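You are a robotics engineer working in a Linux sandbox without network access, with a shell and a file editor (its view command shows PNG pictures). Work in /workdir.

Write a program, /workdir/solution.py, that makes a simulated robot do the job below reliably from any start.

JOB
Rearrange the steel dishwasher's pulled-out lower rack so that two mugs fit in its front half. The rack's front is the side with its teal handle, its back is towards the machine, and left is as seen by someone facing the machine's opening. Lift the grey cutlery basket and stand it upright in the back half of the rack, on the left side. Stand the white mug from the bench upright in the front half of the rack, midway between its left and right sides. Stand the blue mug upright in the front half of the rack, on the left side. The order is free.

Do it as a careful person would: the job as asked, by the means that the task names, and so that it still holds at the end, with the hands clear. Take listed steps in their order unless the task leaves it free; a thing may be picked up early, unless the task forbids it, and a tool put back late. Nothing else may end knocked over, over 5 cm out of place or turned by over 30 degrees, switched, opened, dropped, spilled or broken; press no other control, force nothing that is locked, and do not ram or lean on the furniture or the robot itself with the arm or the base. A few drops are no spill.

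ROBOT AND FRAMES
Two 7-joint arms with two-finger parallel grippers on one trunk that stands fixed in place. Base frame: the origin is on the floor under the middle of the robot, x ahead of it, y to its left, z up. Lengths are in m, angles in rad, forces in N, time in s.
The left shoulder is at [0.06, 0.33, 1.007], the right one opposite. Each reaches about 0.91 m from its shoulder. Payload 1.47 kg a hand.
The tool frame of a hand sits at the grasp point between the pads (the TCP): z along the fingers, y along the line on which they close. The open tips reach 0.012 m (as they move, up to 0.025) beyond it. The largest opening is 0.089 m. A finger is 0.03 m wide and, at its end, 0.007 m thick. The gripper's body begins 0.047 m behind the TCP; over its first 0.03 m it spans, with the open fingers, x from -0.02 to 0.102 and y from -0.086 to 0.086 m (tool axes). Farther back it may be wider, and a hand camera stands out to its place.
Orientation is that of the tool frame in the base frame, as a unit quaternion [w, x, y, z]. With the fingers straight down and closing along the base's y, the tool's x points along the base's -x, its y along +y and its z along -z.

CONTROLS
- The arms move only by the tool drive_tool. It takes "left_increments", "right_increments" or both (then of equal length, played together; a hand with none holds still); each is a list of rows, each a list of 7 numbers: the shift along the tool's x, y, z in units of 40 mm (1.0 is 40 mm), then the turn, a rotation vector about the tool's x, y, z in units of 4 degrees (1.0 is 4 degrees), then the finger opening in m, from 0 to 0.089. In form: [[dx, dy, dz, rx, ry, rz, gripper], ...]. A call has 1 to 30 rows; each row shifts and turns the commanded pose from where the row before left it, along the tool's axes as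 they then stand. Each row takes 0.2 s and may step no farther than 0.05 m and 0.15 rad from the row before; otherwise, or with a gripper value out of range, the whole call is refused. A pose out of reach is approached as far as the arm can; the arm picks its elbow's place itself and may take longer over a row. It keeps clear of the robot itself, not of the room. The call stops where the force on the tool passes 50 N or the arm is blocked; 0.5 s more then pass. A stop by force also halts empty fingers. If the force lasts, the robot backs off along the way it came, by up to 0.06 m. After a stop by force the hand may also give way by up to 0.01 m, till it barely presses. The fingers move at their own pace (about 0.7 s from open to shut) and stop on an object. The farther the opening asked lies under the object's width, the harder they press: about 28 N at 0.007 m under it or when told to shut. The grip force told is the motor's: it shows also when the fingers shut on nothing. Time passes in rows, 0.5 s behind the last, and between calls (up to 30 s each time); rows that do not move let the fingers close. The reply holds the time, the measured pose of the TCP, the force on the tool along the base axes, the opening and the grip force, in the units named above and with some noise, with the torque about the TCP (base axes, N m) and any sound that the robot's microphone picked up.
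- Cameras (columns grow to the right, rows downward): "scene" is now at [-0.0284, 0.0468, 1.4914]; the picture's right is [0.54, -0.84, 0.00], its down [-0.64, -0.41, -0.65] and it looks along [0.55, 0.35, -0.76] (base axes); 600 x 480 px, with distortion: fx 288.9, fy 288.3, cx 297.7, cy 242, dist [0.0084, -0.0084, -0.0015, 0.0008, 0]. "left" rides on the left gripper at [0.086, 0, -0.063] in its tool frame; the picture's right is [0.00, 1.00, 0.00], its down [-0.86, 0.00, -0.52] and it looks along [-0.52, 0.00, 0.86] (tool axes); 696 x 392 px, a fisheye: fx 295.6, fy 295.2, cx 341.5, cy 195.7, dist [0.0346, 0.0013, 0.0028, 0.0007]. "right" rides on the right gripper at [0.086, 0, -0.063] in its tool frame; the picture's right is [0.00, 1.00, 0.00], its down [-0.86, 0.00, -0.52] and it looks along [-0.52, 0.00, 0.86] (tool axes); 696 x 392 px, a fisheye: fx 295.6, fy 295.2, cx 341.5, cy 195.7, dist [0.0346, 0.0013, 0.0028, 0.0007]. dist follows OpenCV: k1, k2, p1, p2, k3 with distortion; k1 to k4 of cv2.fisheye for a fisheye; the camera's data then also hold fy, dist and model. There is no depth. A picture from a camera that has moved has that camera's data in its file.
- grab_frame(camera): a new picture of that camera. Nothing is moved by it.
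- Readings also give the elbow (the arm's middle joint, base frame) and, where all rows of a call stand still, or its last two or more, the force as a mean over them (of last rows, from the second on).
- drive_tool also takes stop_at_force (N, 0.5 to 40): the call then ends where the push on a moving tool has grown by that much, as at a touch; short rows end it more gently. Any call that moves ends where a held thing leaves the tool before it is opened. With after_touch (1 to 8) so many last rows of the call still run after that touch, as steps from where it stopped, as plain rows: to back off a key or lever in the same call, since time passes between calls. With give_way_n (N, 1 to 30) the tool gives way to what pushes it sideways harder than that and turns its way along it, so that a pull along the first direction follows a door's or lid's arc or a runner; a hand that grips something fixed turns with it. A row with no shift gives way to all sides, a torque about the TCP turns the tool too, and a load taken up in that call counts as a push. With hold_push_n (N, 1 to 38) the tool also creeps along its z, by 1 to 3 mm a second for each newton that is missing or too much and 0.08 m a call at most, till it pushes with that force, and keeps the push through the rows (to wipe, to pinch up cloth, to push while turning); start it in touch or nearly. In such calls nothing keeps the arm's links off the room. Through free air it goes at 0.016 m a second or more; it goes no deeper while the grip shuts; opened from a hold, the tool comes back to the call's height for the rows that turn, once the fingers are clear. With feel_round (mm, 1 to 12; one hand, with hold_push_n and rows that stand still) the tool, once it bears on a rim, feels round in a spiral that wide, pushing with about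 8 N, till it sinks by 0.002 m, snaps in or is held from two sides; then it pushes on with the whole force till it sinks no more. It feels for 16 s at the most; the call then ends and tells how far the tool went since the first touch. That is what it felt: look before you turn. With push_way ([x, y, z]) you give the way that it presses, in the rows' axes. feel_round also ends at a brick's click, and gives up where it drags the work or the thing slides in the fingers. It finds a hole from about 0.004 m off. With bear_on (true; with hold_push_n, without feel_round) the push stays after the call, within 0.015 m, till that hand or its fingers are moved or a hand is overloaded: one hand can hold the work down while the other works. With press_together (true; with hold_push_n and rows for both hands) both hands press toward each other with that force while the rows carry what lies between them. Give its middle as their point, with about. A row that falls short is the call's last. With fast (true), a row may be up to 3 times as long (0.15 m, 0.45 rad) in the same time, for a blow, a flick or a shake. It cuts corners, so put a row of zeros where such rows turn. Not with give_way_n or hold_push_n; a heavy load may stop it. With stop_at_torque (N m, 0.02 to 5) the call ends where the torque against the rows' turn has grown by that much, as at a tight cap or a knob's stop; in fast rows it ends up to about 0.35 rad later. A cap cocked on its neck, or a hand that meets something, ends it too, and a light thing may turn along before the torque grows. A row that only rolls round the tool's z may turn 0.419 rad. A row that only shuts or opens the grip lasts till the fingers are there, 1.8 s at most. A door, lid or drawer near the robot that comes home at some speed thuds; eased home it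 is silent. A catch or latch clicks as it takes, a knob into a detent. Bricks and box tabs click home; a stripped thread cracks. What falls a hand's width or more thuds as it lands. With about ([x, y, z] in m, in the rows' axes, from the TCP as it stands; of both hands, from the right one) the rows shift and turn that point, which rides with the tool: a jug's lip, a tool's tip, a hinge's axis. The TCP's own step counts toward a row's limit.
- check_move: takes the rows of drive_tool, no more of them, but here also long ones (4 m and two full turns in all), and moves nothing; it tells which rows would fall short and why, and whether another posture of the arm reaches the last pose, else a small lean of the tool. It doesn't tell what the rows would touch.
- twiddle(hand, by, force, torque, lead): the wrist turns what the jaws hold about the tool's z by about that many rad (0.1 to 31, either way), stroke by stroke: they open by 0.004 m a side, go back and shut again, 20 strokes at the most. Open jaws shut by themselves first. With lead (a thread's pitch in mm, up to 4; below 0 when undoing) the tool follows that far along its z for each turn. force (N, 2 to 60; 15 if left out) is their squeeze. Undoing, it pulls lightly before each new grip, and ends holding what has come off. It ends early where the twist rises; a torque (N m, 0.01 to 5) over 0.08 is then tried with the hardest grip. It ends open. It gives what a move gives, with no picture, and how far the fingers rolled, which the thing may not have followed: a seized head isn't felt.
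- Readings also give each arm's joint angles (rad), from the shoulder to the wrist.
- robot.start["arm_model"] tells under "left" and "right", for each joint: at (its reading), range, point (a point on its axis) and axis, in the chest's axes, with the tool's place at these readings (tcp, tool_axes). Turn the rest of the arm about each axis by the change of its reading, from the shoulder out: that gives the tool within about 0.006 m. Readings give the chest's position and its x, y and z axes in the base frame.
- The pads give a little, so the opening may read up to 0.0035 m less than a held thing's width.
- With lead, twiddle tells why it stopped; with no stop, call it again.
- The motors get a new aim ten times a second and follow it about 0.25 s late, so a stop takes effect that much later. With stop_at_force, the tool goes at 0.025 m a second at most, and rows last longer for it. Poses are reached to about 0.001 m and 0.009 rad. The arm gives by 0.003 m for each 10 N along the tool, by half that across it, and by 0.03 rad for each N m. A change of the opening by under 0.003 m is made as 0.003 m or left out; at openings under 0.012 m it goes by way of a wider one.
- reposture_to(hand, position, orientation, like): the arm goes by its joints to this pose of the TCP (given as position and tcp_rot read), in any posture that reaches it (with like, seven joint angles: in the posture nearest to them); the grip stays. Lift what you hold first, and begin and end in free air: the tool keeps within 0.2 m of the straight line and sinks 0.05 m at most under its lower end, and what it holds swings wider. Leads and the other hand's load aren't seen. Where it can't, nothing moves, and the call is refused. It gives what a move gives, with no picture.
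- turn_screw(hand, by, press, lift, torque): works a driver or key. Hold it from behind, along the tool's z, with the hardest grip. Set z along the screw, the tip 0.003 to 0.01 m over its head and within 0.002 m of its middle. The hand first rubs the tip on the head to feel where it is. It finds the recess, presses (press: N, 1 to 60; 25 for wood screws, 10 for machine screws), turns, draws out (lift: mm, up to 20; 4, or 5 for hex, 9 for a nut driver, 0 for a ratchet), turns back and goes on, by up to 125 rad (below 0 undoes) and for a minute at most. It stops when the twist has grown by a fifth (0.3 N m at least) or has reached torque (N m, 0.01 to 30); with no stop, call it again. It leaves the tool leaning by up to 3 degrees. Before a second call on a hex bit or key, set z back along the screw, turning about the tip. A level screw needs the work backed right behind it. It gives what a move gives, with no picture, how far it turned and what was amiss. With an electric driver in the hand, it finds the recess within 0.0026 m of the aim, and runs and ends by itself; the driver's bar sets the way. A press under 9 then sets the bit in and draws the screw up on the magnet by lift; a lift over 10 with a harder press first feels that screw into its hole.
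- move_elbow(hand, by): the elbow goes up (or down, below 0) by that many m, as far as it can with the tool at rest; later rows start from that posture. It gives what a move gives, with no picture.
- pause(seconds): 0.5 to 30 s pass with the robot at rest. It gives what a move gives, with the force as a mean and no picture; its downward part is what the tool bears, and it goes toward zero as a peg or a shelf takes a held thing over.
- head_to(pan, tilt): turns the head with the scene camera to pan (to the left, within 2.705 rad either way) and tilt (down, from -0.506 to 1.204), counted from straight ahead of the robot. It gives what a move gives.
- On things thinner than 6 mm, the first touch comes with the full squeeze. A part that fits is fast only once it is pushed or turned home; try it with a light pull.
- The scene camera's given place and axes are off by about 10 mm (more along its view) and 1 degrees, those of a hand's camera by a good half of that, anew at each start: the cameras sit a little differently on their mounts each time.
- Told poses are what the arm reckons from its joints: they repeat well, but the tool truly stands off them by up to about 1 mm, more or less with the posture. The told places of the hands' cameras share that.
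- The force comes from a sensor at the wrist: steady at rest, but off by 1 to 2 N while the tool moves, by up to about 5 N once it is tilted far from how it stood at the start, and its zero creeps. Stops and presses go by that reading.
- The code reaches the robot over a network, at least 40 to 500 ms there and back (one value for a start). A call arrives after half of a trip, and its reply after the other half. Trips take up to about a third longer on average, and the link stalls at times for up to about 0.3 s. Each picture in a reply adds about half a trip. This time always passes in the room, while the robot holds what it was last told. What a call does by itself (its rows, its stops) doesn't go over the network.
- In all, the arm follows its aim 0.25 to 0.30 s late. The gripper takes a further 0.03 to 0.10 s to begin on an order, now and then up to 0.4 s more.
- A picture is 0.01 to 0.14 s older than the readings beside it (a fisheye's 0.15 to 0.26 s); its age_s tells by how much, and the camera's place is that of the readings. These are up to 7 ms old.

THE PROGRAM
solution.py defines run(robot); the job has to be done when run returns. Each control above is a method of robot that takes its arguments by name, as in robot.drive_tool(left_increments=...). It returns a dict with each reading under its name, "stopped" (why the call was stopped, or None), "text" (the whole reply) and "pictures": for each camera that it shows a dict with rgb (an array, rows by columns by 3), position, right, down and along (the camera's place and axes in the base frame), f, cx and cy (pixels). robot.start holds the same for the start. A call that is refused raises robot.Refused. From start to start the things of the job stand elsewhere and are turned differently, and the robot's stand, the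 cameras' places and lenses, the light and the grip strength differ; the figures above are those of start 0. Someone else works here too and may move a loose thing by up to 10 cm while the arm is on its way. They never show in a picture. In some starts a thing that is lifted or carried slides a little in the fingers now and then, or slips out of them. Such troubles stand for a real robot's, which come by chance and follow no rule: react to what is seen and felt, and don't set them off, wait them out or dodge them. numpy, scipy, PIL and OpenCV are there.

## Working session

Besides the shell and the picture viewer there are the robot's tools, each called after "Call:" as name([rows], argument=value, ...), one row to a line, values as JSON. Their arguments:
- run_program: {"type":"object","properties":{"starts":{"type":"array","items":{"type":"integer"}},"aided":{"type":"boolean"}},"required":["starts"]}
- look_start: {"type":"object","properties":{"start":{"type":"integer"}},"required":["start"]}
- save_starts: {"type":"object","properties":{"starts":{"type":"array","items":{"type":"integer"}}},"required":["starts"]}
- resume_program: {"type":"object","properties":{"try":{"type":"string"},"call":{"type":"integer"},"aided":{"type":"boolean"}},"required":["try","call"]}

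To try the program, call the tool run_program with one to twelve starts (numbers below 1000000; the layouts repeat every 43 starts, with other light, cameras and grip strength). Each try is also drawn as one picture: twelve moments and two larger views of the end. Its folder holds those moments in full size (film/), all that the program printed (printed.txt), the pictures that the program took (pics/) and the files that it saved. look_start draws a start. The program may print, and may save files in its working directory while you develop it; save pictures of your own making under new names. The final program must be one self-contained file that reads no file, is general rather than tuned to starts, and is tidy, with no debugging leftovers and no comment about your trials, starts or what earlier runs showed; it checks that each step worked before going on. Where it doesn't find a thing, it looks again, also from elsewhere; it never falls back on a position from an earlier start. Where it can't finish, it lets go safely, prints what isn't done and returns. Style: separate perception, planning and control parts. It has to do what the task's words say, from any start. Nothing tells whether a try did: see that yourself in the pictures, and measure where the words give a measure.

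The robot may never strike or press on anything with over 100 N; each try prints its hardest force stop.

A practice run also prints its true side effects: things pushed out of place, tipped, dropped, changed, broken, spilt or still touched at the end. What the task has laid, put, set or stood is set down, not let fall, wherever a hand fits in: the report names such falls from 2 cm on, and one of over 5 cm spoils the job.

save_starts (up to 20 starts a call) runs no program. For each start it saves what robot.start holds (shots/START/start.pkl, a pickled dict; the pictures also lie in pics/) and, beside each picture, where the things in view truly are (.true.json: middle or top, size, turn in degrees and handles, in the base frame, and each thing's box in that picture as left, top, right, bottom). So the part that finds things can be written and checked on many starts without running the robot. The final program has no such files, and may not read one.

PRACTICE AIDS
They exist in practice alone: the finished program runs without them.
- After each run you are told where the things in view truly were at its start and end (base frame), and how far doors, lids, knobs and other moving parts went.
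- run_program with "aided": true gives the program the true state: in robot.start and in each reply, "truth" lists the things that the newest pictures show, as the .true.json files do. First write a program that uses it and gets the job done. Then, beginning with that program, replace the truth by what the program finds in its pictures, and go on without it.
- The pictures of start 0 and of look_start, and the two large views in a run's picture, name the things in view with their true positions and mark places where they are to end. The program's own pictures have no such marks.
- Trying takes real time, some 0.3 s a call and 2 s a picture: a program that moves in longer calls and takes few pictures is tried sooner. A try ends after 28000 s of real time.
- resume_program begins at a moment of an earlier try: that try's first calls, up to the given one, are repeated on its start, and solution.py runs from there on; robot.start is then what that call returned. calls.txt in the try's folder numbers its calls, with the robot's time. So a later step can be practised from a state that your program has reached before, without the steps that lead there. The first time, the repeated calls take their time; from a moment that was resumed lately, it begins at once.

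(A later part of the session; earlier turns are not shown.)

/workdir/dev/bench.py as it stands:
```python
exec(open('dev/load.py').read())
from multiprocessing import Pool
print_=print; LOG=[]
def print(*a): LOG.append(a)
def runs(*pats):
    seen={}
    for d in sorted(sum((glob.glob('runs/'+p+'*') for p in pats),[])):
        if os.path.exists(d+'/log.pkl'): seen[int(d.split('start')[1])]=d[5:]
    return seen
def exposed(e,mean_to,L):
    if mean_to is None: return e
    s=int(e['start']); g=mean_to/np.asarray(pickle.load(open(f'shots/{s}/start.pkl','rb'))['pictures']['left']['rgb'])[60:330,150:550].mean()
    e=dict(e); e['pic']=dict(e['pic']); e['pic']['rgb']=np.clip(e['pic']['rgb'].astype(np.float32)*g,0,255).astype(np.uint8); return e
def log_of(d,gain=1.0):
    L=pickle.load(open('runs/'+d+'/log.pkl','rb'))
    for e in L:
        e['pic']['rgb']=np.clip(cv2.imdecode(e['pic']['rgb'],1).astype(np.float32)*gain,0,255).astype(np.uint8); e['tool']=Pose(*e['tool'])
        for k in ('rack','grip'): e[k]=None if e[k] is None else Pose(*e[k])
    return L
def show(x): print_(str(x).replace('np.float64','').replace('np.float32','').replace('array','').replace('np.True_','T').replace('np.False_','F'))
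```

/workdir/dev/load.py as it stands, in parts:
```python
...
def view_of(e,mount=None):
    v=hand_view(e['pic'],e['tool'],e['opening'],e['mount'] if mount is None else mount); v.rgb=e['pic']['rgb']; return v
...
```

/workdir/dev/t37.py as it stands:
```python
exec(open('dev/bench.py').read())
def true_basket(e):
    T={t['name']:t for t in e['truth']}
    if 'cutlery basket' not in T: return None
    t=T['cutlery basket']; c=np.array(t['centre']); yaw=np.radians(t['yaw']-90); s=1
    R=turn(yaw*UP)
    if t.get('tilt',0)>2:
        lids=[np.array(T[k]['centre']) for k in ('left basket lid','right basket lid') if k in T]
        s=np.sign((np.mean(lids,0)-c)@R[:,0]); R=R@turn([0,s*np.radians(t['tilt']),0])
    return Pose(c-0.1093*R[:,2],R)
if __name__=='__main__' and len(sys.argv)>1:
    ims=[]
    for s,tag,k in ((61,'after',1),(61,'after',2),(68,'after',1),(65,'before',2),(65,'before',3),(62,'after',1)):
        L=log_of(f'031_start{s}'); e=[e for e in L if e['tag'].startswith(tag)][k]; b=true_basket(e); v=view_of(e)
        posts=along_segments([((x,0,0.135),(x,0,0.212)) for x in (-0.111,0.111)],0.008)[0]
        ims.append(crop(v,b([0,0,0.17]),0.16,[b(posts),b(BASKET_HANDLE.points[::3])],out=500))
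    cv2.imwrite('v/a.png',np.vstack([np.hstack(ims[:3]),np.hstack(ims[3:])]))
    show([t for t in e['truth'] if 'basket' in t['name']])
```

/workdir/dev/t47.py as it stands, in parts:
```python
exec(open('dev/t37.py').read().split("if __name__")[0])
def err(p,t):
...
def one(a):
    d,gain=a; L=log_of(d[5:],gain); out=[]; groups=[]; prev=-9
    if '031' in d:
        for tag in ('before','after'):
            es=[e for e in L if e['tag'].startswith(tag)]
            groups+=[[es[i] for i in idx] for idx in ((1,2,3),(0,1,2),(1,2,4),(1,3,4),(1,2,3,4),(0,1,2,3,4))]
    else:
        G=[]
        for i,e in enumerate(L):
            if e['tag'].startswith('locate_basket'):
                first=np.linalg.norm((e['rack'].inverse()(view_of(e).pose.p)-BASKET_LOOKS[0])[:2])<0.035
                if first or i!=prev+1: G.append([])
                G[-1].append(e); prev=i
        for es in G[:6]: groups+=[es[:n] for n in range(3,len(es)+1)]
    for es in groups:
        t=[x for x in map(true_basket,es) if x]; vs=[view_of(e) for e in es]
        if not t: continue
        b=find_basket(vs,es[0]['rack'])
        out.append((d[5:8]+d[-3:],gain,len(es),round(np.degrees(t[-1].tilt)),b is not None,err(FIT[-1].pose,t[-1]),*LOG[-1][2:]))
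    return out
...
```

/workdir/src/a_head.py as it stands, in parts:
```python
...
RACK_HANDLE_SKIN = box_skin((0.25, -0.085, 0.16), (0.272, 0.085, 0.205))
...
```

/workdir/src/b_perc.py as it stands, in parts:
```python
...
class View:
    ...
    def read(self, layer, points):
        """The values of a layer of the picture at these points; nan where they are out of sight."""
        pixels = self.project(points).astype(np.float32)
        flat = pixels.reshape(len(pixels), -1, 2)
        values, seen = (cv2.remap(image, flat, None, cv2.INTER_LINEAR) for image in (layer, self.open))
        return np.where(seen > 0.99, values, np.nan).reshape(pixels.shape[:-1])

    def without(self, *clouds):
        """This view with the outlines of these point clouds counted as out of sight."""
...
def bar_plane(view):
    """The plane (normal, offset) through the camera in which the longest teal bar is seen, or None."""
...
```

Call:
run_program(starts=[55,58,59,61,62,63,65,69,70,71], aided=true)

```text
start 55: the program ran to its end; ended at 350 s after 228 calls; force stops 0; side effects: none; picture: runs/033_start55/film.png
truly, at the start (base frame, m): cutlery basket middle [0.414, 0.804, 0.946], turned 75.0 degrees; lower rack back left spot top [0.174, 0.678, 0.837], turned 75.0 degrees; mug middle [0.424, 0.253, 0.757], turned -158.0 degrees; mug middle [0.488, 0.087, 0.757], turned 63.0 degrees; lower rack front left spot top [0.367, 0.627, 0.837], turned 75.0 degrees; left basket lid middle [0.401, 0.757, 0.965], turned to -0.0 degrees (shut 0.0, open 86.0); steel dishwasher lower rack middle [0.358, 0.79, 0.88], slid to 0.525 (shut 0.0, open 0.525); right basket lid middle [0.426, 0.851, 0.965], turned to -0.0 degrees (shut 0.0, open 86.0); steel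 dishwasher door middle [0.384, 0.783, 0.764], turned to 90.0 degrees (shut 0.0, open 90.0); steel dishwasher salt cap middle [-0.067, 0.727, 0.778], turned 90.0 degrees
truly, at the end (base frame, m): cutlery basket middle [0.173, 0.684, 0.946], turned 75.0 degrees; mug middle [0.512, 0.767, 0.884], turned 56.0 degrees; lower rack front middle spot top [0.407, 0.777, 0.837], turned 75.0 degrees; mug middle [0.456, 0.584, 0.884], turned -107.0 degrees; lower rack front left spot top [0.367, 0.627, 0.837], turned 75.0 degrees; steel dishwasher cover release key middle [0.598, 0.635, 0.812], slid to -0.0 (shut 0.0, open 0.002); left basket lid middle [0.16, 0.637, 0.965], turned to -0.0 degrees (shut 0.0, open 86.0)
truly, parts that move: left basket lid turns from 0 (shut) to 86 (open) degrees: -0 at the start, -0 to -0 on the way, -0 at the end; steel dishwasher lower rack slides from 0 (shut) to 525 (open) mm: 525 at the start, 525 to 525 on the way, 525 at the end; right basket lid turns from 0 (shut) to 86 (open) degrees: -0 at the start, -0 to -0 on the way, -0 at the end; steel dishwasher door turns from 0 (shut) to 90 (open) degrees: 90 at the start, 90 to 90 on the way, 90 at the end; steel dishwasher cover release key slides from 0 (shut) to 2 (open) mm: -0 at the start, -0 to -0 on the way, -0 at the end; steel dishwasher tablet cover slides from 0 (shut) to 66 (open) mm: 66 at the start, 66 to 66 on the way, 66 at the end

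start 58: the program ran to its end; ended at 333 s after 223 calls; force stops 0; side effects: none; picture: runs/033_start58/film.png
truly, at the start (base frame, m): cutlery basket middle [0.414, 0.754, 0.946], turned 75.0 degrees; lower rack back left spot top [0.174, 0.628, 0.837], turned 75.0 degrees; mug middle [0.424, 0.318, 0.757], turned 136.0 degrees; lower rack front middle spot top [0.407, 0.727, 0.837], turned 75.0 degrees; mug middle [0.45, 0.089, 0.757], turned 109.0 degrees; lower rack front left spot top [0.367, 0.577, 0.837], turned 75.0 degrees; left basket lid middle [0.401, 0.707, 0.965], turned to -0.0 degrees (shut 0.0, open 86.0); steel dishwasher lower rack middle [0.358, 0.74, 0.88], slid to 0.525 (shut 0.0, open 0.525); right basket lid middle [0.426, 0.801, 0.965], turned to -0.0 degrees (shut 0.0, open 86.0); steel dishwasher upper rack middle [-0.155, 0.826, 1.185], slid to 0.0 (shut 0.0, open 0.44); steel dishwasher door middle [0.384, 0.733, 0.764], turned to 90.0 degrees (shut 0.0, open 90.0); steel dishwasher salt cap middle [-0.067, 0.677, 0.778], turned 90.0 degrees; used tumbler middle [0.565, 0.187, 0.756], turned 90.0 degrees
truly, at the end (base frame, m): cutlery basket middle [0.172, 0.635, 0.946], turned 75.0 degrees; lower rack back left spot top [0.174, 0.628, 0.837], turned 75.0 degrees; mug middle [0.508, 0.718, 0.884], turned 67.0 degrees; lower rack front middle spot top [0.407, 0.727, 0.837], turned 75.0 degrees; mug middle [0.457, 0.534, 0.884], turned -105.0 degrees; lower rack front left spot top [0.367, 0.577, 0.837], turned 75.0 degrees; steel dishwasher cover release key middle [0.598, 0.585, 0.812], slid to -0.0 (shut 0.0, open 0.002); left basket lid middle [0.159, 0.588, 0.965], turned to -0.0 degrees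 (shut 0.0, open 86.0); steel dishwasher lower rack middle [0.358, 0.74, 0.88], slid to 0.525 (shut 0.0, open 0.525); steel dishwasher tablet cover middle [0.628, 0.697, 0.814], slid to 0.066 (shut 0.0, open 0.066); right basket lid middle [0.184, 0.682, 0.965], turned to -0.0 degrees (shut 0.0, open 86.0)
truly, parts that move: left basket lid turns from 0 (shut) to 86 (open) degrees: -0 at the start, -0 to -0 on the way, -0 at the end; steel dishwasher lower rack slides from 0 (shut) to 525 (open) mm: 525 at the start, 525 to 525 on the way, 525 at the end; right basket lid turns from 0 (shut) to 86 (open) degrees: -0 at the start, -0 to -0 on the way, -0 at the end; steel dishwasher upper rack slides from 0 (shut) to 440 (open) mm: 0 at the start, 0 to 0 on the way, 0 at the end; steel dishwasher door turns from 0 (shut) to 90 (open) degrees: 90 at the start, 90 to 90 on the way, 90 at the end; steel dishwasher cover release key slides from 0 (shut) to 2 (open) mm: -0 at the start, -0 to -0 on the way, -0 at the end; steel dishwasher tablet cover slides from 0 (shut) to 66 (open) mm: 66 at the start, 66 to 66 on the way, 66 at the end

start 59: the program ran to its end; ended at 389 s after 229 calls; force stops 0; side effects: none; picture: runs/033_start59/film.png
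truly, at the start (base frame, m): cutlery basket middle [0.414, 0.754, 0.946], turned 75.0 degrees; lower rack back left spot top [0.173, 0.628, 0.837], turned 75.0 degrees; mug middle [0.426, 0.343, 0.757], turned 166.0 degrees; mug middle [0.508, 0.031, 0.757], turned -90.0 degrees; lower rack front left spot top [0.367, 0.577, 0.837], turned 75.0 degrees; left basket lid middle [0.401, 0.707, 0.965], turned to -0.0 degrees (shut 0.0, open 86.0); steel dishwasher lower rack middle [0.357, 0.74, 0.88], slid to 0.525 (shut 0.0, open 0.525); right basket lid middle [0.426, 0.801, 0.965], turned to -0.0 degrees (shut 0.0, open 86.0); steel dishwasher door middle [0.384, 0.733, 0.764], turned to 90.0 degrees (shut 0.0, open 90.0); steel dishwasher salt cap middle [-0.067, 0.677, 0.778], turned 90.0 degrees; used tumbler middle [0.565, 0.194, 0.756], turned 90.0 degrees; steel dishwasher filter middle [-0.033, 0.844, 0.736], turned 90.0 degrees
truly, at the end (base frame, m): cutlery basket middle [0.172, 0.634, 0.946], turned 75.0 degrees; mug middle [0.508, 0.719, 0.884], turned 68.0 degrees; lower rack front middle spot top [0.406, 0.727, 0.837], turned 75.0 degrees; mug middle [0.457, 0.534, 0.884], turned -98.0 degrees; lower rack front left spot top [0.367, 0.577, 0.837], turned 75.0 degrees; steel dishwasher cover release key middle [0.597, 0.585, 0.812], slid to -0.0 (shut 0.0, open 0.002); left basket lid middle [0.16, 0.587, 0.965], turned to -0.0 degrees (shut 0.0, open 86.0); steel dishwasher lower rack middle [0.357, 0.74, 0.88], slid to 0.525 (shut 0.0, open 0.525); steel dishwasher tablet cover middle [0.627, 0.697, 0.814], slid to 0.066 (shut 0.0, open 0.066); right basket lid middle [0.185, 0.681, 0.965], turned to -0.0 degrees (shut 0.0, open 86.0)
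truly, parts that move: left basket lid turns from 0 (shut) to 86 (open) degrees: -0 at the start, -0 to -0 on the way, -0 at the end; steel dishwasher lower rack slides from 0 (shut) to 525 (open) mm: 525 at the start, 525 to 525 on the way, 525 at the end; right basket lid turns from 0 (shut) to 86 (open) degrees: -0 at the start, -0 to -0 on the way, -0 at the end; steel dishwasher door turns from 0 (shut) to 90 (open) degrees: 90 at the start, 90 to 90 on the way, 90 at the end; steel dishwasher cover release key slides from 0 (shut) to 2 (open) mm: -0 at the start, -0 to -0 on the way, -0 at the end; steel dishwasher tablet cover slides from 0 (shut) to 66 (open) mm: 66 at the start, 66 to 66 on the way, 66 at the end

start 61: the program ran to its end; ended at 273 s after 246 calls; force stops 0; side effects: none; picture: runs/033_start61/film.png
truly, at the start (base frame, m): cutlery basket middle [0.414, 0.754, 0.946], turned 75.0 degrees; lower rack back left spot top [0.173, 0.628, 0.837], turned 75.0 degrees; mug middle [0.422, 0.345, 0.757], turned -45.0 degrees; mug middle [0.421, 0.151, 0.757], turned -171.0 degrees; lower rack front left spot top [0.367, 0.577, 0.837], turned 75.0 degrees; left basket lid middle [0.401, 0.707, 0.965], turned to -0.0 degrees (shut 0.0, open 86.0); right basket lid middle [0.426, 0.801, 0.965], turned to -0.0 degrees (shut 0.0, open 86.0); steel dishwasher lower rack middle [0.357, 0.74, 0.88], slid to 0.525 (shut 0.0, open 0.525); steel dishwasher upper rack middle [-0.155, 0.826, 1.185], slid to 0.0 (shut 0.0, open 0.44); front cup shelf middle [-0.026, 1.011, 1.246], turned to -0.0 degrees (shut 0.0, open 95.0); used tumbler middle [0.565, 0.182, 0.756], turned 90.0 degrees
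truly, at the end (base frame, m): cutlery basket middle [0.414, 0.754, 0.946], turned 75.0 degrees; lower rack back left spot top [0.173, 0.628, 0.837], turned 75.0 degrees; mug middle [0.422, 0.345, 0.757], turned -45.0 degrees; lower rack front middle spot top [0.406, 0.727, 0.837], turned 75.0 degrees; mug middle [0.421, 0.151, 0.757], turned -171.0 degrees; lower rack front left spot top [0.367, 0.577, 0.837], turned 75.0 degrees; left basket lid middle [0.401, 0.707, 0.965], turned to -0.0 degrees (shut 0.0, open 86.0); steel dishwasher cover release key middle [0.597, 0.585, 0.812], slid to -0.0 (shut 0.0, open 0.002); right basket lid middle [0.426, 0.801, 0.965], turned to -0.0 degrees (shut 0.0, open 86.0); steel dishwasher lower rack middle [0.357, 0.74, 0.88], slid to 0.525 (shut 0.0, open 0.525); steel dishwasher tablet cover middle [0.627, 0.697, 0.814], slid to 0.066 (shut 0.0, open 0.066)
truly, parts that move: left basket lid turns from 0 (shut) to 86 (open) degrees: -0 at the start, -0 to -0 on the way, -0 at the end; right basket lid turns from 0 (shut) to 86 (open) degrees: -0 at the start, -0 to -0 on the way, -0 at the end; steel dishwasher lower rack slides from 0 (shut) to 525 (open) mm: 525 at the start, 525 to 525 on the way, 525 at the end; steel dishwasher upper rack slides from 0 (shut) to 440 (open) mm: 0 at the start, 0 to 0 on the way, 0 at the end; front cup shelf turns from 0 (shut) to 95 (open) degrees: -0 at the start, -0 to -0 on the way, -0 at the end; steel dishwasher cover release key slides from 0 (shut) to 2 (open) mm: -0 at the start, -0 to -0 on the way, -0 at the end; steel dishwasher tablet cover slides from 0 (shut) to 66 (open) mm: 66 at the start, 66 to 66 on the way, 66 at the end; steel dishwasher door turns from 0 (shut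) to 90 (open) degrees: 90 at the start, 90 to 90 on the way, 90 at the end
basket: it was not found
basket: it was not found
basket: it was not found
basket: it was not found
basket: it was not found
basket: it was not found
basket: it was not found
basket: it was not found
basket: it was not found
basket: it was not found
basket: it was not found
basket: it was not found
Not done: the cutlery basket does not stand at the back left of the rack.
Not done: the white mug does not stand at the front middle of the rack.
Not done: the blue mug does not stand at the front left of the rack.

start 62: the program ran to its end; ended at 359 s after 246 calls; force stops 0; side effects: none; picture: runs/033_start62/film.png
truly, at the start (base frame, m): cutlery basket middle [0.264, 0.804, 0.946], turned 75.0 degrees; lower rack back left spot top [0.023, 0.678, 0.837], turned 75.0 degrees; mug middle [0.283, 0.375, 0.757], turned -142.0 degrees; mug middle [0.331, 0.102, 0.757], turned -178.0 degrees; lower rack front left spot top [0.217, 0.627, 0.837], turned 75.0 degrees; left basket lid middle [0.251, 0.757, 0.965], turned to -0.0 degrees (shut 0.0, open 86.0); right basket lid middle [0.276, 0.851, 0.965], turned to -0.0 degrees (shut 0.0, open 86.0); steel dishwasher lower rack middle [0.207, 0.79, 0.88], slid to 0.525 (shut 0.0, open 0.525); fork middle [0.557, 0.001, 0.721], turned 178.0 degrees; spoon middle [0.563, 0.056, 0.719], turned -178.0 degrees; fork middle [0.563, -0.049, 0.721], turned -177.0 degrees; spoon middle [0.557, 0.116, 0.719], turned 177.0 degrees; dinner plate middle [0.362, -0.142, 0.735], turned 130.0 degrees; steel dishwasher door middle [0.234, 0.783, 0.764], turned to 90.0 degrees (shut 0.0, open 90.0); steel dishwasher upper rack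 middle [-0.305, 0.876, 1.185], slid to 0.0 (shut 0.0, open 0.44); dinner plate middle [0.361, -0.143, 0.729], turned 110.0 degrees
truly, at the end (base frame, m): cutlery basket middle [0.023, 0.682, 0.946], turned 75.0 degrees; mug middle [0.354, 0.771, 0.884], turned 82.0 degrees; lower rack front middle spot top [0.256, 0.777, 0.837], turned 75.0 degrees; mug middle [0.308, 0.585, 0.884], turned -101.0 degrees; lower rack front left spot top [0.217, 0.627, 0.837], turned 75.0 degrees; used tumbler middle [0.415, 0.296, 0.756], turned 90.0 degrees
truly, parts that move: left basket lid turns from 0 (shut) to 86 (open) degrees: -0 at the start, -0 to -0 on the way, -0 at the end; right basket lid turns from 0 (shut) to 86 (open) degrees: -0 at the start, -0 to -0 on the way, -0 at the end; steel dishwasher lower rack slides from 0 (shut) to 525 (open) mm: 525 at the start, 524.9 to 525 on the way, 525 at the end; steel dishwasher door turns from 0 (shut) to 90 (open) degrees: 90 at the start, 90 to 90 on the way, 90 at the end; steel dishwasher upper rack slides from 0 (shut) to 440 (open) mm: 0 at the start, 0 to 0 on the way, 0 at the end; front cup shelf turns from 0 (shut) to 95 (open) degrees: -0 at the start, -0 to -0 on the way, -0 at the end; steel dishwasher cover release key slides from 0 (shut) to 2 (open) mm: -0 at the start, -0 to -0 on the way, -0 at the end; steel dishwasher tablet cover slides from 0 (shut) to 66 (open) mm: 66 at the start, 66 to 66 on the way, 66 at the end

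start 63: the program ran to its end; ended at 351 s after 236 calls; force stops 0; side effects: none; picture: runs/033_start63/film.png
truly, at the start (base frame, m): cutlery basket middle [0.414, 0.754, 0.946], turned 75.0 degrees; lower rack back left spot top [0.174, 0.628, 0.837], turned 75.0 degrees; mug middle [0.416, 0.242, 0.757], turned 110.0 degrees; lower rack front middle spot top [0.407, 0.727, 0.837], turned 75.0 degrees; mug middle [0.486, 0.083, 0.757], turned -18.0 degrees; lower rack front left spot top [0.367, 0.577, 0.837], turned 75.0 degrees; left basket lid middle [0.401, 0.707, 0.965], turned to -0.0 degrees (shut 0.0, open 86.0); steel dishwasher lower rack middle [0.358, 0.74, 0.88], slid to 0.525 (shut 0.0, open 0.525); right basket lid middle [0.426, 0.801, 0.965], turned to -0.0 degrees (shut 0.0, open 86.0); steel dishwasher upper rack middle [-0.155, 0.826, 1.185], slid to 0.0 (shut 0.0, open 0.44); steel dishwasher door middle [0.384, 0.733, 0.764], turned to 90.0 degrees (shut 0.0, open 90.0); steel dishwasher salt cap middle [-0.067, 0.677, 0.778], turned 90.0 degrees; dinner plate middle [0.512, -0.178, 0.735], turned 130.0 degrees
truly, at the end (base frame, m): cutlery basket middle [0.172, 0.632, 0.946], turned 75.0 degrees; mug middle [0.501, 0.683, 0.884], turned -82.0 degrees; lower rack front middle spot top [0.407, 0.727, 0.837], turned 75.0 degrees; mug middle [0.456, 0.534, 0.884], turned -105.0 degrees; lower rack front left spot top [0.367, 0.577, 0.837], turned 75.0 degrees; steel dishwasher cover release key middle [0.598, 0.585, 0.812], slid to -0.0 (shut 0.0, open 0.002); left basket lid middle [0.159, 0.585, 0.965], turned to -0.0 degrees (shut 0.0, open 86.0); steel dishwasher lower rack middle [0.358, 0.74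, 0.88], slid to 0.525 (shut 0.0, open 0.525); steel dishwasher tablet cover middle [0.628, 0.697, 0.814], slid to 0.066 (shut 0.0, open 0.066); right basket lid middle [0.184, 0.679, 0.965], turned to -0.0 degrees (shut 0.0, open 86.0)
truly, parts that move: left basket lid turns from 0 (shut) to 86 (open) degrees: -0 at the start, -0 to -0 on the way, -0 at the end; steel dishwasher lower rack slides from 0 (shut) to 525 (open) mm: 525 at the start, 525 to 525 on the way, 525 at the end; right basket lid turns from 0 (shut) to 86 (open) degrees: -0 at the start, -0 to -0 on the way, -0 at the end; steel dishwasher upper rack slides from 0 (shut) to 440 (open) mm: 0 at the start, 0 to 0 on the way, 0 at the end; steel dishwasher door turns from 0 (shut) to 90 (open) degrees: 90 at the start, 90 to 90 on the way, 90 at the end; steel dishwasher cover release key slides from 0 (shut) to 2 (open) mm: -0 at the start, -0 to -0 on the way, -0 at the end; steel dishwasher tablet cover slides from 0 (shut) to 66 (open) mm: 66 at the start, 66 to 66 on the way, 66 at the end

start 65: the program ran to its end; ended at 325 s after 223 calls; force stops 0; side effects: none; picture: runs/033_start65/film.png
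truly, at the start (base frame, m): cutlery basket middle [0.464, 0.804, 0.946], turned 75.0 degrees; lower rack back left spot top [0.224, 0.678, 0.837], turned 75.0 degrees; mug middle [0.466, 0.328, 0.757], turned 94.0 degrees; lower rack front middle spot top [0.457, 0.777, 0.837], turned 75.0 degrees; mug middle [0.541, 0.187, 0.757], turned -79.0 degrees; lower rack front left spot top [0.417, 0.627, 0.837], turned 75.0 degrees; left basket lid middle [0.451, 0.757, 0.965], turned to -0.0 degrees (shut 0.0, open 86.0); right basket lid middle [0.476, 0.851, 0.965], turned to -0.0 degrees (shut 0.0, open 86.0); steel dishwasher lower rack middle [0.408, 0.79, 0.88], slid to 0.525 (shut 0.0, open 0.525); steel dishwasher upper rack middle [-0.105, 0.876, 1.185], slid to 0.0 (shut 0.0, open 0.44); steel dishwasher door middle [0.434, 0.783, 0.764], turned to 90.0 degrees (shut 0.0, open 90.0); steel dishwasher salt cap middle [-0.017, 0.727, 0.778], turned 90.0 degrees
truly, at the end (base frame, m): cutlery basket middle [0.221, 0.682, 0.946], turned 75.0 degrees; mug middle [0.549, 0.77, 0.884], turned 95.0 degrees; lower rack front middle spot top [0.457, 0.777, 0.837], turned 75.0 degrees; mug middle [0.505, 0.586, 0.884], turned -104.0 degrees; lower rack front left spot top [0.417, 0.627, 0.837], turned 75.0 degrees; left basket lid middle [0.209, 0.635, 0.965], turned to -0.0 degrees (shut 0.0, open 86.0); steel dishwasher cover release key middle [0.648, 0.635, 0.812], slid to -0.0 (shut 0.0, open 0.002); right basket lid middle [0.234, 0.729, 0.965], turned to -0.0 degrees (shut 0.0, open 86.0); used tumbler middle [0.615, 0.31, 0.756], turned 90.0 degrees; steel dishwasher lower rack middle [0.408, 0.79, 0.88], slid to 0.525 (shut 0.0, open 0.525)
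truly, parts that move: left basket lid turns from 0 (shut) to 86 (open) degrees: -0 at the start, -0 to -0 on the way, -0 at the end; right basket lid turns from 0 (shut) to 86 (open) degrees: -0 at the start, -0 to -0 on the way, -0 at the end; steel dishwasher lower rack slides from 0 (shut) to 525 (open) mm: 525 at the start, 525 to 525 on the way, 525 at the end; steel dishwasher upper rack slides from 0 (shut) to 440 (open) mm: 0 at the start, 0 to 0 on the way, 0 at the end; steel dishwasher door turns from 0 (shut) to 90 (open) degrees: 90 at the start, 90 to 90 on the way, 90 at the end; steel dishwasher cover release key slides from 0 (shut) to 2 (open) mm: -0 at the start, -0 to -0 on the way, -0 at the end; steel dishwasher tablet cover slides from 0 (shut) to 66 (open) mm: 66 at the start, 66 to 66 on the way, 66 at the end

start 69: the program ran to its end; ended at 389 s after 260 calls; force stops 0; side effects: none; picture: runs/033_start69/film.png
truly, at the start (base frame, m): cutlery basket middle [0.414, 0.754, 0.946], turned 75.0 degrees; lower rack back left spot top [0.173, 0.628, 0.837], turned 75.0 degrees; mug middle [0.413, 0.315, 0.757], turned 97.0 degrees; lower rack front middle spot top [0.406, 0.727, 0.837], turned 75.0 degrees; mug middle [0.453, 0.096, 0.757], turned -114.0 degrees; lower rack front left spot top [0.367, 0.577, 0.837], turned 75.0 degrees; left basket lid middle [0.401, 0.707, 0.965], turned to -0.0 degrees (shut 0.0, open 86.0); right basket lid middle [0.426, 0.801, 0.965], turned to -0.0 degrees (shut 0.0, open 86.0); steel dishwasher lower rack middle [0.357, 0.74, 0.88], slid to 0.525 (shut 0.0, open 0.525); steel dishwasher upper rack middle [-0.155, 0.826, 1.185], slid to 0.0 (shut 0.0, open 0.44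); used tumbler middle [0.565, 0.182, 0.756], turned 90.0 degrees
truly, at the end (base frame, m): cutlery basket middle [0.173, 0.634, 0.946], turned 75.0 degrees; mug middle [0.502, 0.684, 0.884], turned -85.0 degrees; lower rack front middle spot top [0.406, 0.727, 0.837], turned 75.0 degrees; mug middle [0.465, 0.569, 0.884], turned 82.0 degrees; lower rack front left spot top [0.367, 0.577, 0.837], turned 75.0 degrees; steel dishwasher cover release key middle [0.597, 0.585, 0.812], slid to -0.0 (shut 0.0, open 0.002); left basket lid middle [0.161, 0.587, 0.965], turned to -0.0 degrees (shut 0.0, open 86.0); steel dishwasher lower rack middle [0.357, 0.74, 0.88], slid to 0.525 (shut 0.0, open 0.525); steel dishwasher tablet cover middle [0.627, 0.697, 0.814], slid to 0.066 (shut 0.0, open 0.066); right basket lid middle [0.186, 0.681, 0.965], turned to -0.0 degrees (shut 0.0, open 86.0)
truly, parts that move: left basket lid turns from 0 (shut) to 86 (open) degrees: -0 at the start, -0 to -0 on the way, -0 at the end; right basket lid turns from 0 (shut) to 86 (open) degrees: -0 at the start, -0 to -0 on the way, -0 at the end; steel dishwasher lower rack slides from 0 (shut) to 525 (open) mm: 525 at the start, 525 to 525 on the way, 525 at the end; steel dishwasher upper rack slides from 0 (shut) to 440 (open) mm: 0 at the start, 0 to 0 on the way, 0 at the end; steel dishwasher cover release key slides from 0 (shut) to 2 (open) mm: -0 at the start, -0 to -0 on the way, -0 at the end; steel dishwasher tablet cover slides from 0 (shut) to 66 (open) mm: 66 at the start, 66 to 66 on the way, 66 at the end; steel dishwasher door turns from 0 (shut) to 90 (open) degrees: 90 at the start, 90 to 90 on the way, 90 at the end
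white: it is no longer where it was seen

start 70: the program ran to its end; ended at 329 s after 228 calls; force stops 0; side effects: none; picture: runs/033_start70/film.png
truly, at the start (base frame, m): cutlery basket middle [0.414, 0.754, 0.946], turned 75.0 degrees; lower rack back left spot top [0.174, 0.628, 0.837], turned 75.0 degrees; mug middle [0.43, 0.218, 0.757], turned 167.0 degrees; lower rack front middle spot top [0.407, 0.727, 0.837], turned 75.0 degrees; mug middle [0.485, 0.072, 0.757], turned 157.0 degrees; lower rack front left spot top [0.367, 0.577, 0.837], turned 75.0 degrees; left basket lid middle [0.401, 0.707, 0.965], turned to -0.0 degrees (shut 0.0, open 86.0); right basket lid middle [0.426, 0.801, 0.965], turned to -0.0 degrees (shut 0.0, open 86.0); steel dishwasher lower rack middle [0.358, 0.74, 0.88], slid to 0.525 (shut 0.0, open 0.525); steel dishwasher upper rack middle [-0.155, 0.826, 1.185], slid to 0.0 (shut 0.0, open 0.44); steel dishwasher door middle [0.384, 0.733, 0.764], turned to 90.0 degrees (shut 0.0, open 90.0); steel dishwasher salt cap middle [-0.067, 0.677, 0.778], turned 90.0 degrees; dinner plate middle [0.512, -0.192, 0.735], turned 130.0 degrees
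truly, at the end (base frame, m): cutlery basket middle [0.171, 0.633, 0.946], turned 75.0 degrees; mug middle [0.505, 0.719, 0.884], turned 74.0 degrees; lower rack front middle spot top [0.407, 0.727, 0.837], turned 75.0 degrees; mug middle [0.457, 0.534, 0.884], turned -102.0 degrees; lower rack front left spot top [0.367, 0.577, 0.837], turned 75.0 degrees; steel dishwasher cover release key middle [0.598, 0.585, 0.812], slid to -0.0 (shut 0.0, open 0.002); steel dishwasher lower rack middle [0.358, 0.74, 0.88], slid to 0.525 (shut 0.0, open 0.525); left basket lid middle [0.159, 0.586, 0.965], turned to -0.0 degrees (shut 0.0, open 86.0); steel dishwasher tablet cover middle [0.628, 0.697, 0.814], slid to 0.066 (shut 0.0, open 0.066); right basket lid middle [0.184, 0.68, 0.965], turned to -0.0 degrees (shut 0.0, open 86.0)
truly, parts that move: left basket lid turns from 0 (shut) to 86 (open) degrees: -0 at the start, -0 to -0 on the way, -0 at the end; right basket lid turns from 0 (shut) to 86 (open) degrees: -0 at the start, -0 to -0 on the way, -0 at the end; steel dishwasher lower rack slides from 0 (shut) to 525 (open) mm: 525 at the start, 525 to 525 on the way, 525 at the end; steel dishwasher upper rack slides from 0 (shut) to 440 (open) mm: 0 at the start, 0 to 0 on the way, 0 at the end; steel dishwasher door turns from 0 (shut) to 90 (open) degrees: 90 at the start, 90 to 90 on the way, 90 at the end; steel dishwasher cover release key slides from 0 (shut) to 2 (open) mm: -0 at the start, -0 to -0 on the way, -0 at the end; steel dishwasher tablet cover slides from 0 (shut) to 66 (open) mm: 66 at the start, 66 to 66 on the way, 66 at the end

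start 71: the program ran to its end; ended at 338 s after 256 calls; force stops 0; side effects: none; picture: runs/033_start71/film.png
truly, at the start (base frame, m): cutlery basket middle [0.414, 0.754, 0.946], turned 75.0 degrees; lower rack back left spot top [0.174, 0.628, 0.837], turned 75.0 degrees; mug middle [0.437, 0.217, 0.757], turned -74.0 degrees; lower rack front middle spot top [0.407, 0.727, 0.837], turned 75.0 degrees; mug middle [0.48, 0.034, 0.757], turned 90.0 degrees; lower rack front left spot top [0.367, 0.577, 0.837], turned 75.0 degrees; left basket lid middle [0.401, 0.707, 0.965], turned to -0.0 degrees (shut 0.0, open 86.0); steel dishwasher lower rack middle [0.358, 0.74, 0.88], slid to 0.525 (shut 0.0, open 0.525); right basket lid middle [0.426, 0.801, 0.965], turned to -0.0 degrees (shut 0.0, open 86.0); steel dishwasher upper rack middle [-0.155, 0.826, 1.185], slid to 0.0 (shut 0.0, open 0.44); steel dishwasher door middle [0.384, 0.733, 0.764], turned to 90.0 degrees (shut 0.0, open 90.0); steel dishwasher salt cap middle [-0.067, 0.677, 0.778], turned 90.0 degrees
truly, at the end (base frame, m): cutlery basket middle [0.171, 0.633, 0.946], turned 75.0 degrees; mug middle [0.507, 0.719, 0.884], turned 73.0 degrees; lower rack front middle spot top [0.407, 0.727, 0.837], turned 75.0 degrees; mug middle [0.458, 0.533, 0.884], turned -104.0 degrees; lower rack front left spot top [0.367, 0.577, 0.837], turned 75.0 degrees; steel dishwasher cover release key middle [0.598, 0.585, 0.812], slid to -0.0 (shut 0.0, open 0.002); steel dishwasher lower rack middle [0.358, 0.74, 0.88], slid to 0.5249 (shut 0.0, open 0.525); left basket lid middle [0.158, 0.586, 0.965], turned to -0.0 degrees (shut 0.0, open 86.0); steel dishwasher tablet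 cover middle [0.628, 0.697, 0.814], slid to 0.066 (shut 0.0, open 0.066); right basket lid middle [0.183, 0.68, 0.965], turned to -0.0 degrees (shut 0.0, open 86.0)
truly, parts that move: left basket lid turns from 0 (shut) to 86 (open) degrees: -0 at the start, -0 to -0 on the way, -0 at the end; steel dishwasher lower rack slides from 0 (shut) to 525 (open) mm: 525 at the start, 524.9 to 525 on the way, 524.9 at the end; right basket lid turns from 0 (shut) to 86 (open) degrees: -0 at the start, -0 to -0 on the way, -0 at the end; steel dishwasher upper rack slides from 0 (shut) to 440 (open) mm: 0 at the start, 0 to 0 on the way, 0 at the end; steel dishwasher door turns from 0 (shut) to 90 (open) degrees: 90 at the start, 90 to 90 on the way, 90 at the end; steel dishwasher cover release key slides from 0 (shut) to 2 (open) mm: -0 at the start, -0 to -0 on the way, -0 at the end; steel dishwasher tablet cover slides from 0 (shut) to 66 (open) mm: 66 at the start, 66 to 66 on the way, 66 at the end
blue: it is no longer where it was seen
```

```bash
cd /workdir && head -36 runs/033_start61/all.txt | cut -c1-150; grep -h "DBG basket" runs/033_start{55,58,59,62,63,65,69,70,71}/all.txt
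cat > dev/t42.py <<'EOF'
exec(open('dev/t37.py').read().split("if __name__")[0])
L=log_of('033_start61')
es=[e for e in L if e['tag'].startswith('locate_basket')][:3]
ims=[]
for e in es:
    b=true_basket(e); v=view_of(e)
    ims.append(np.hstack([v.rgb[...,::-1],(v.teal*v.open*255)[...,None].repeat(3,2).astype(np.uint8)]))
    show(bar_plane(v.without(e['rack'](RACK_HANDLE_SKIN))))
cv2.imwrite('v/a.png',cv2.resize(np.vstack(ims),None,fx=.8,fy=.8,interpolation=cv2.INTER_AREA))
EOF
python3 dev/t42.py
```

```text
LOOK 0 find_rack<g<do 14.9 q [-0.545, -0.04, 0.03, 1.501, 0.152, 1.422, -0.518] w 0.0888
DBG spot 0.24 0.08
LOOK 1 survey<find_rack<g 22.4 q [-1.415, -0.272, 0.609, 1.749, 0.155, 1.62, -1.058] w 0.0888
LOOK 2 survey<find_rack<g 26.1 q [-1.449, -0.218, 0.667, 1.696, 0.138, 1.62, 0.538] w 0.0888
LOOK 3 survey<find_rack<g 33.9 q [-0.391, 0.044, -0.126, 1.464, -0.248, 1.885, 2.33] w 0.0888
LOOK 4 survey<find_rack<g 38.8 q [-0.211, 0.506, -0.667, 0.941, -0.04, 1.927, 2.059] w 0.0888
DBG survey [(0.4), (0.45), (0.45)]
ERR survey rack [ -5.7 -22.2   0. ] yaw 0.4 tilt 0.0 None
mount [-0.0147  0.003   0.0025  0.0023  0.0099  0.0012]
LOOK 5 locate_basket<g 46.8 q [-0.213, -0.009, -0.454, 1.429, -0.396, 1.658, 1.382] w 0.0888
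LOOK 6 locate_basket<g 53.6 q [-0.754, -0.084, 0.222, 1.475, -0.377, 1.864, 1.817] w 0.0888
LOOK 7 locate_basket<g 56.3 q [-0.723, -0.075, 0.255, 1.419, -0.257, 2.096, 2.4] w 0.0888
DBG basket [0.4146 0.7744 0.8333] 0.23 0.71 [ 4.3  0.3 14.5]
LOOK 8 locate_basket<g 57.7 q [-0.77, -0.019, 0.185, 1.365, -0.305, 2.068, 2.271] w 0.0888
DBG basket [0.4145 0.7712 0.8274] 0.18 0.67 [ -3.9 -10.9  11.7]
LOOK 9 locate_basket<g 62.3 q [-0.679, 0.037, 0.213, 1.363, -0.415, 1.754, 1.555] w 0.0888
DBG basket [0.4039 0.7556 0.83  ] 0.28 0.64 [ -8.9 -10.7  -3.4]
basket: it was not found
LOOK 10 locate_basket<g 67.3 q [-0.773, -0.014, 0.103, 1.435, -0.394, 1.653, 1.379] w 0.0888
LOOK 11 locate_basket<g 69.9 q [-0.93, -0.091, 0.377, 1.478, -0.36, 1.852, 1.805] w 0.0888
LOOK 12 locate_basket<g 72.7 q [-0.888, -0.075, 0.412, 1.415, -0.25, 2.098, 2.393] w 0.0888
DBG basket [0.4047 0.7558 0.8277] 0.43 0.65 [-1.2 -0.9  9.3]
LOOK 13 locate_basket<g 74.2 q [-0.93, -0.017, 0.344, 1.367, -0.305, 2.07, 2.274] w 0.0888
DBG basket [0.4085 0.777  0.8275] 0.26 0.65 [-7.8 11.1  6. ]
LOOK 14 locate_basket<g 80.0 q [-0.826, 0.038, 0.365, 1.365, -0.422, 1.756, 1.557] w 0.0888
DBG basket [0.4049 0.7609 0.829 ] 0.28 0.62 [-15.9  20.2 -26.1]
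basket: it was not found
LOOK 15 locate_basket<g 84.8 q [-0.499, -0.012, -0.164, 1.436, -0.401, 1.653, 1.382] w 0.0888
LOOK 16 locate_basket<g 91.5 q [-0.806, -0.084, 0.269, 1.475, -0.375, 1.864, 1.817] w 0.0888
LOOK 17 locate_basket<g 94.3 q [-0.771, -0.07, 0.3, 1.41, -0.255, 2.103, 2.396] w 0.0888
DBG basket [0.4153 0.7746 0.8358] 0.22 0.7 [ 3.8  0.4 13.8]
LOOK 18 locate_basket<g 95.8 q [-0.819, -0.019, 0.232, 1.368, -0.304, 2.07, 2.271] w 0.0888
DBG basket [0.4067 0.7578 0.8348] 0.27 0.61 [-3.8 -8.8 10.4]
LOOK 19 locate_basket<g 99.2 q [-0.721, 0.035, 0.257, 1.365, -0.415, 1.754, 1.557] w 0.0888
DBG basket [0.4046 0.76   0.8336] 0.24 0.65 [-14.7 -10.8  -1.9]
basket: it was not found
DBG basket [0.4257 0.81   0.8384] 0.93 0.63 [-0.1  2.8 -3.6]
DBG basket [0.1687 0.6841 0.8432] 0.91 0.59 [-6.  -2.8 -6.3]
DBG basket [0.1704 0.6823 0.838 ] 0.94 0.6 [ 0.2  0.1 -1.1]
DBG basket [0.4156 0.7526 0.8419] 0.68 0.64 [-0.6  2.5 -5.7]
DBG basket [0.1762 0.6297 0.8416] 0.85 0.61 [ 4.8 -0.9 -3.5]
DBG basket [0.1785 0.6308 0.8419] 0.93 0.61 [-4.2  0.4 -4.7]
DBG basket [0.4154 0.7525 0.8422] 0.9 0.63 [ 6.2  1.1 -6.8]
DBG basket [0.1744 0.6282 0.8374] 0.97 0.6 [2.5 0.9 0.4]
DBG basket [0.1756 0.6373 0.8406] 0.97 0.6 [-3.7  0.8 -3.3]
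DBG basket [0.2666 0.8112 0.8373] 0.88 0.65 [-2.4  1.1 -2.8]
DBG basket [0.0256 0.6807 0.8415] 0.94 0.63 [-8.4 -0.3 -4.4]
DBG basket [0.0232 0.683  0.8405] 0.81 0.62 [-5.3  0.4 -3. ]
DBG basket [0.4156 0.7539 0.8386] 0.94 0.63 [ 1.3 -0.4 -3.8]
DBG basket [0.1691 0.6313 0.8416] 0.96 0.61 [ 2.3 -0.  -3.4]
DBG basket [0.1739 0.6303 0.8457] 0.98 0.61 [-7.6 -1.6 -8.6]
DBG basket [0.4662 0.8094 0.8325] 0.95 0.66 [-5.8 -0.1  1.5]
DBG basket [0.1257 0.7482 0.9295] 0.24 0.53 [-5.4  3.2  9. ]
DBG basket [0.2225 0.6751 0.8372] 0.97 0.64 [-2.9 -0.2 -0.4]
DBG basket [0.2218 0.677  0.8406] 0.95 0.58 [-0.6 -2.  -3.1]
DBG basket [0.4237 0.7523 0.8389] 0.92 0.61 [ 4.4  0.9 -4.5]
DBG basket [0.172  0.6304 0.8387] 0.97 0.61 [-4.2 -1.7 -2.1]
DBG basket [0.1816 0.6333 0.8431] 0.96 0.61 [-6.6 -0.8 -6. ]
DBG basket [0.4198 0.7526 0.8388] 0.95 0.62 [ 1.6  0.2 -4.7]
DBG basket [0.1725 0.6326 0.8442] 0.96 0.62 [-2.4 -0.5 -6.3]
DBG basket [0.1773 0.629  0.8401] 0.9 0.62 [-4.1 -0.8 -1.2]
DBG basket [0.4214 0.758  0.8373] 0.9 0.62 [ 4.6  1.3 -3.5]
DBG basket [0.1719 0.6296 0.8421] 0.97 0.61 [ 1.2 -0.5 -4.4]
DBG basket [0.1713 0.6301 0.8421] 0.98 0.61 [-5.9 -1.4 -4.4]
(([0.2387, 0.9655, 0.1042]), (0.9205075562664701))
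(([0.2065, 0.8721, 0.4437]), (1.1889385736229074))
(([0.077 , 0.7503, 0.6566]), (1.2725324418085942))
```

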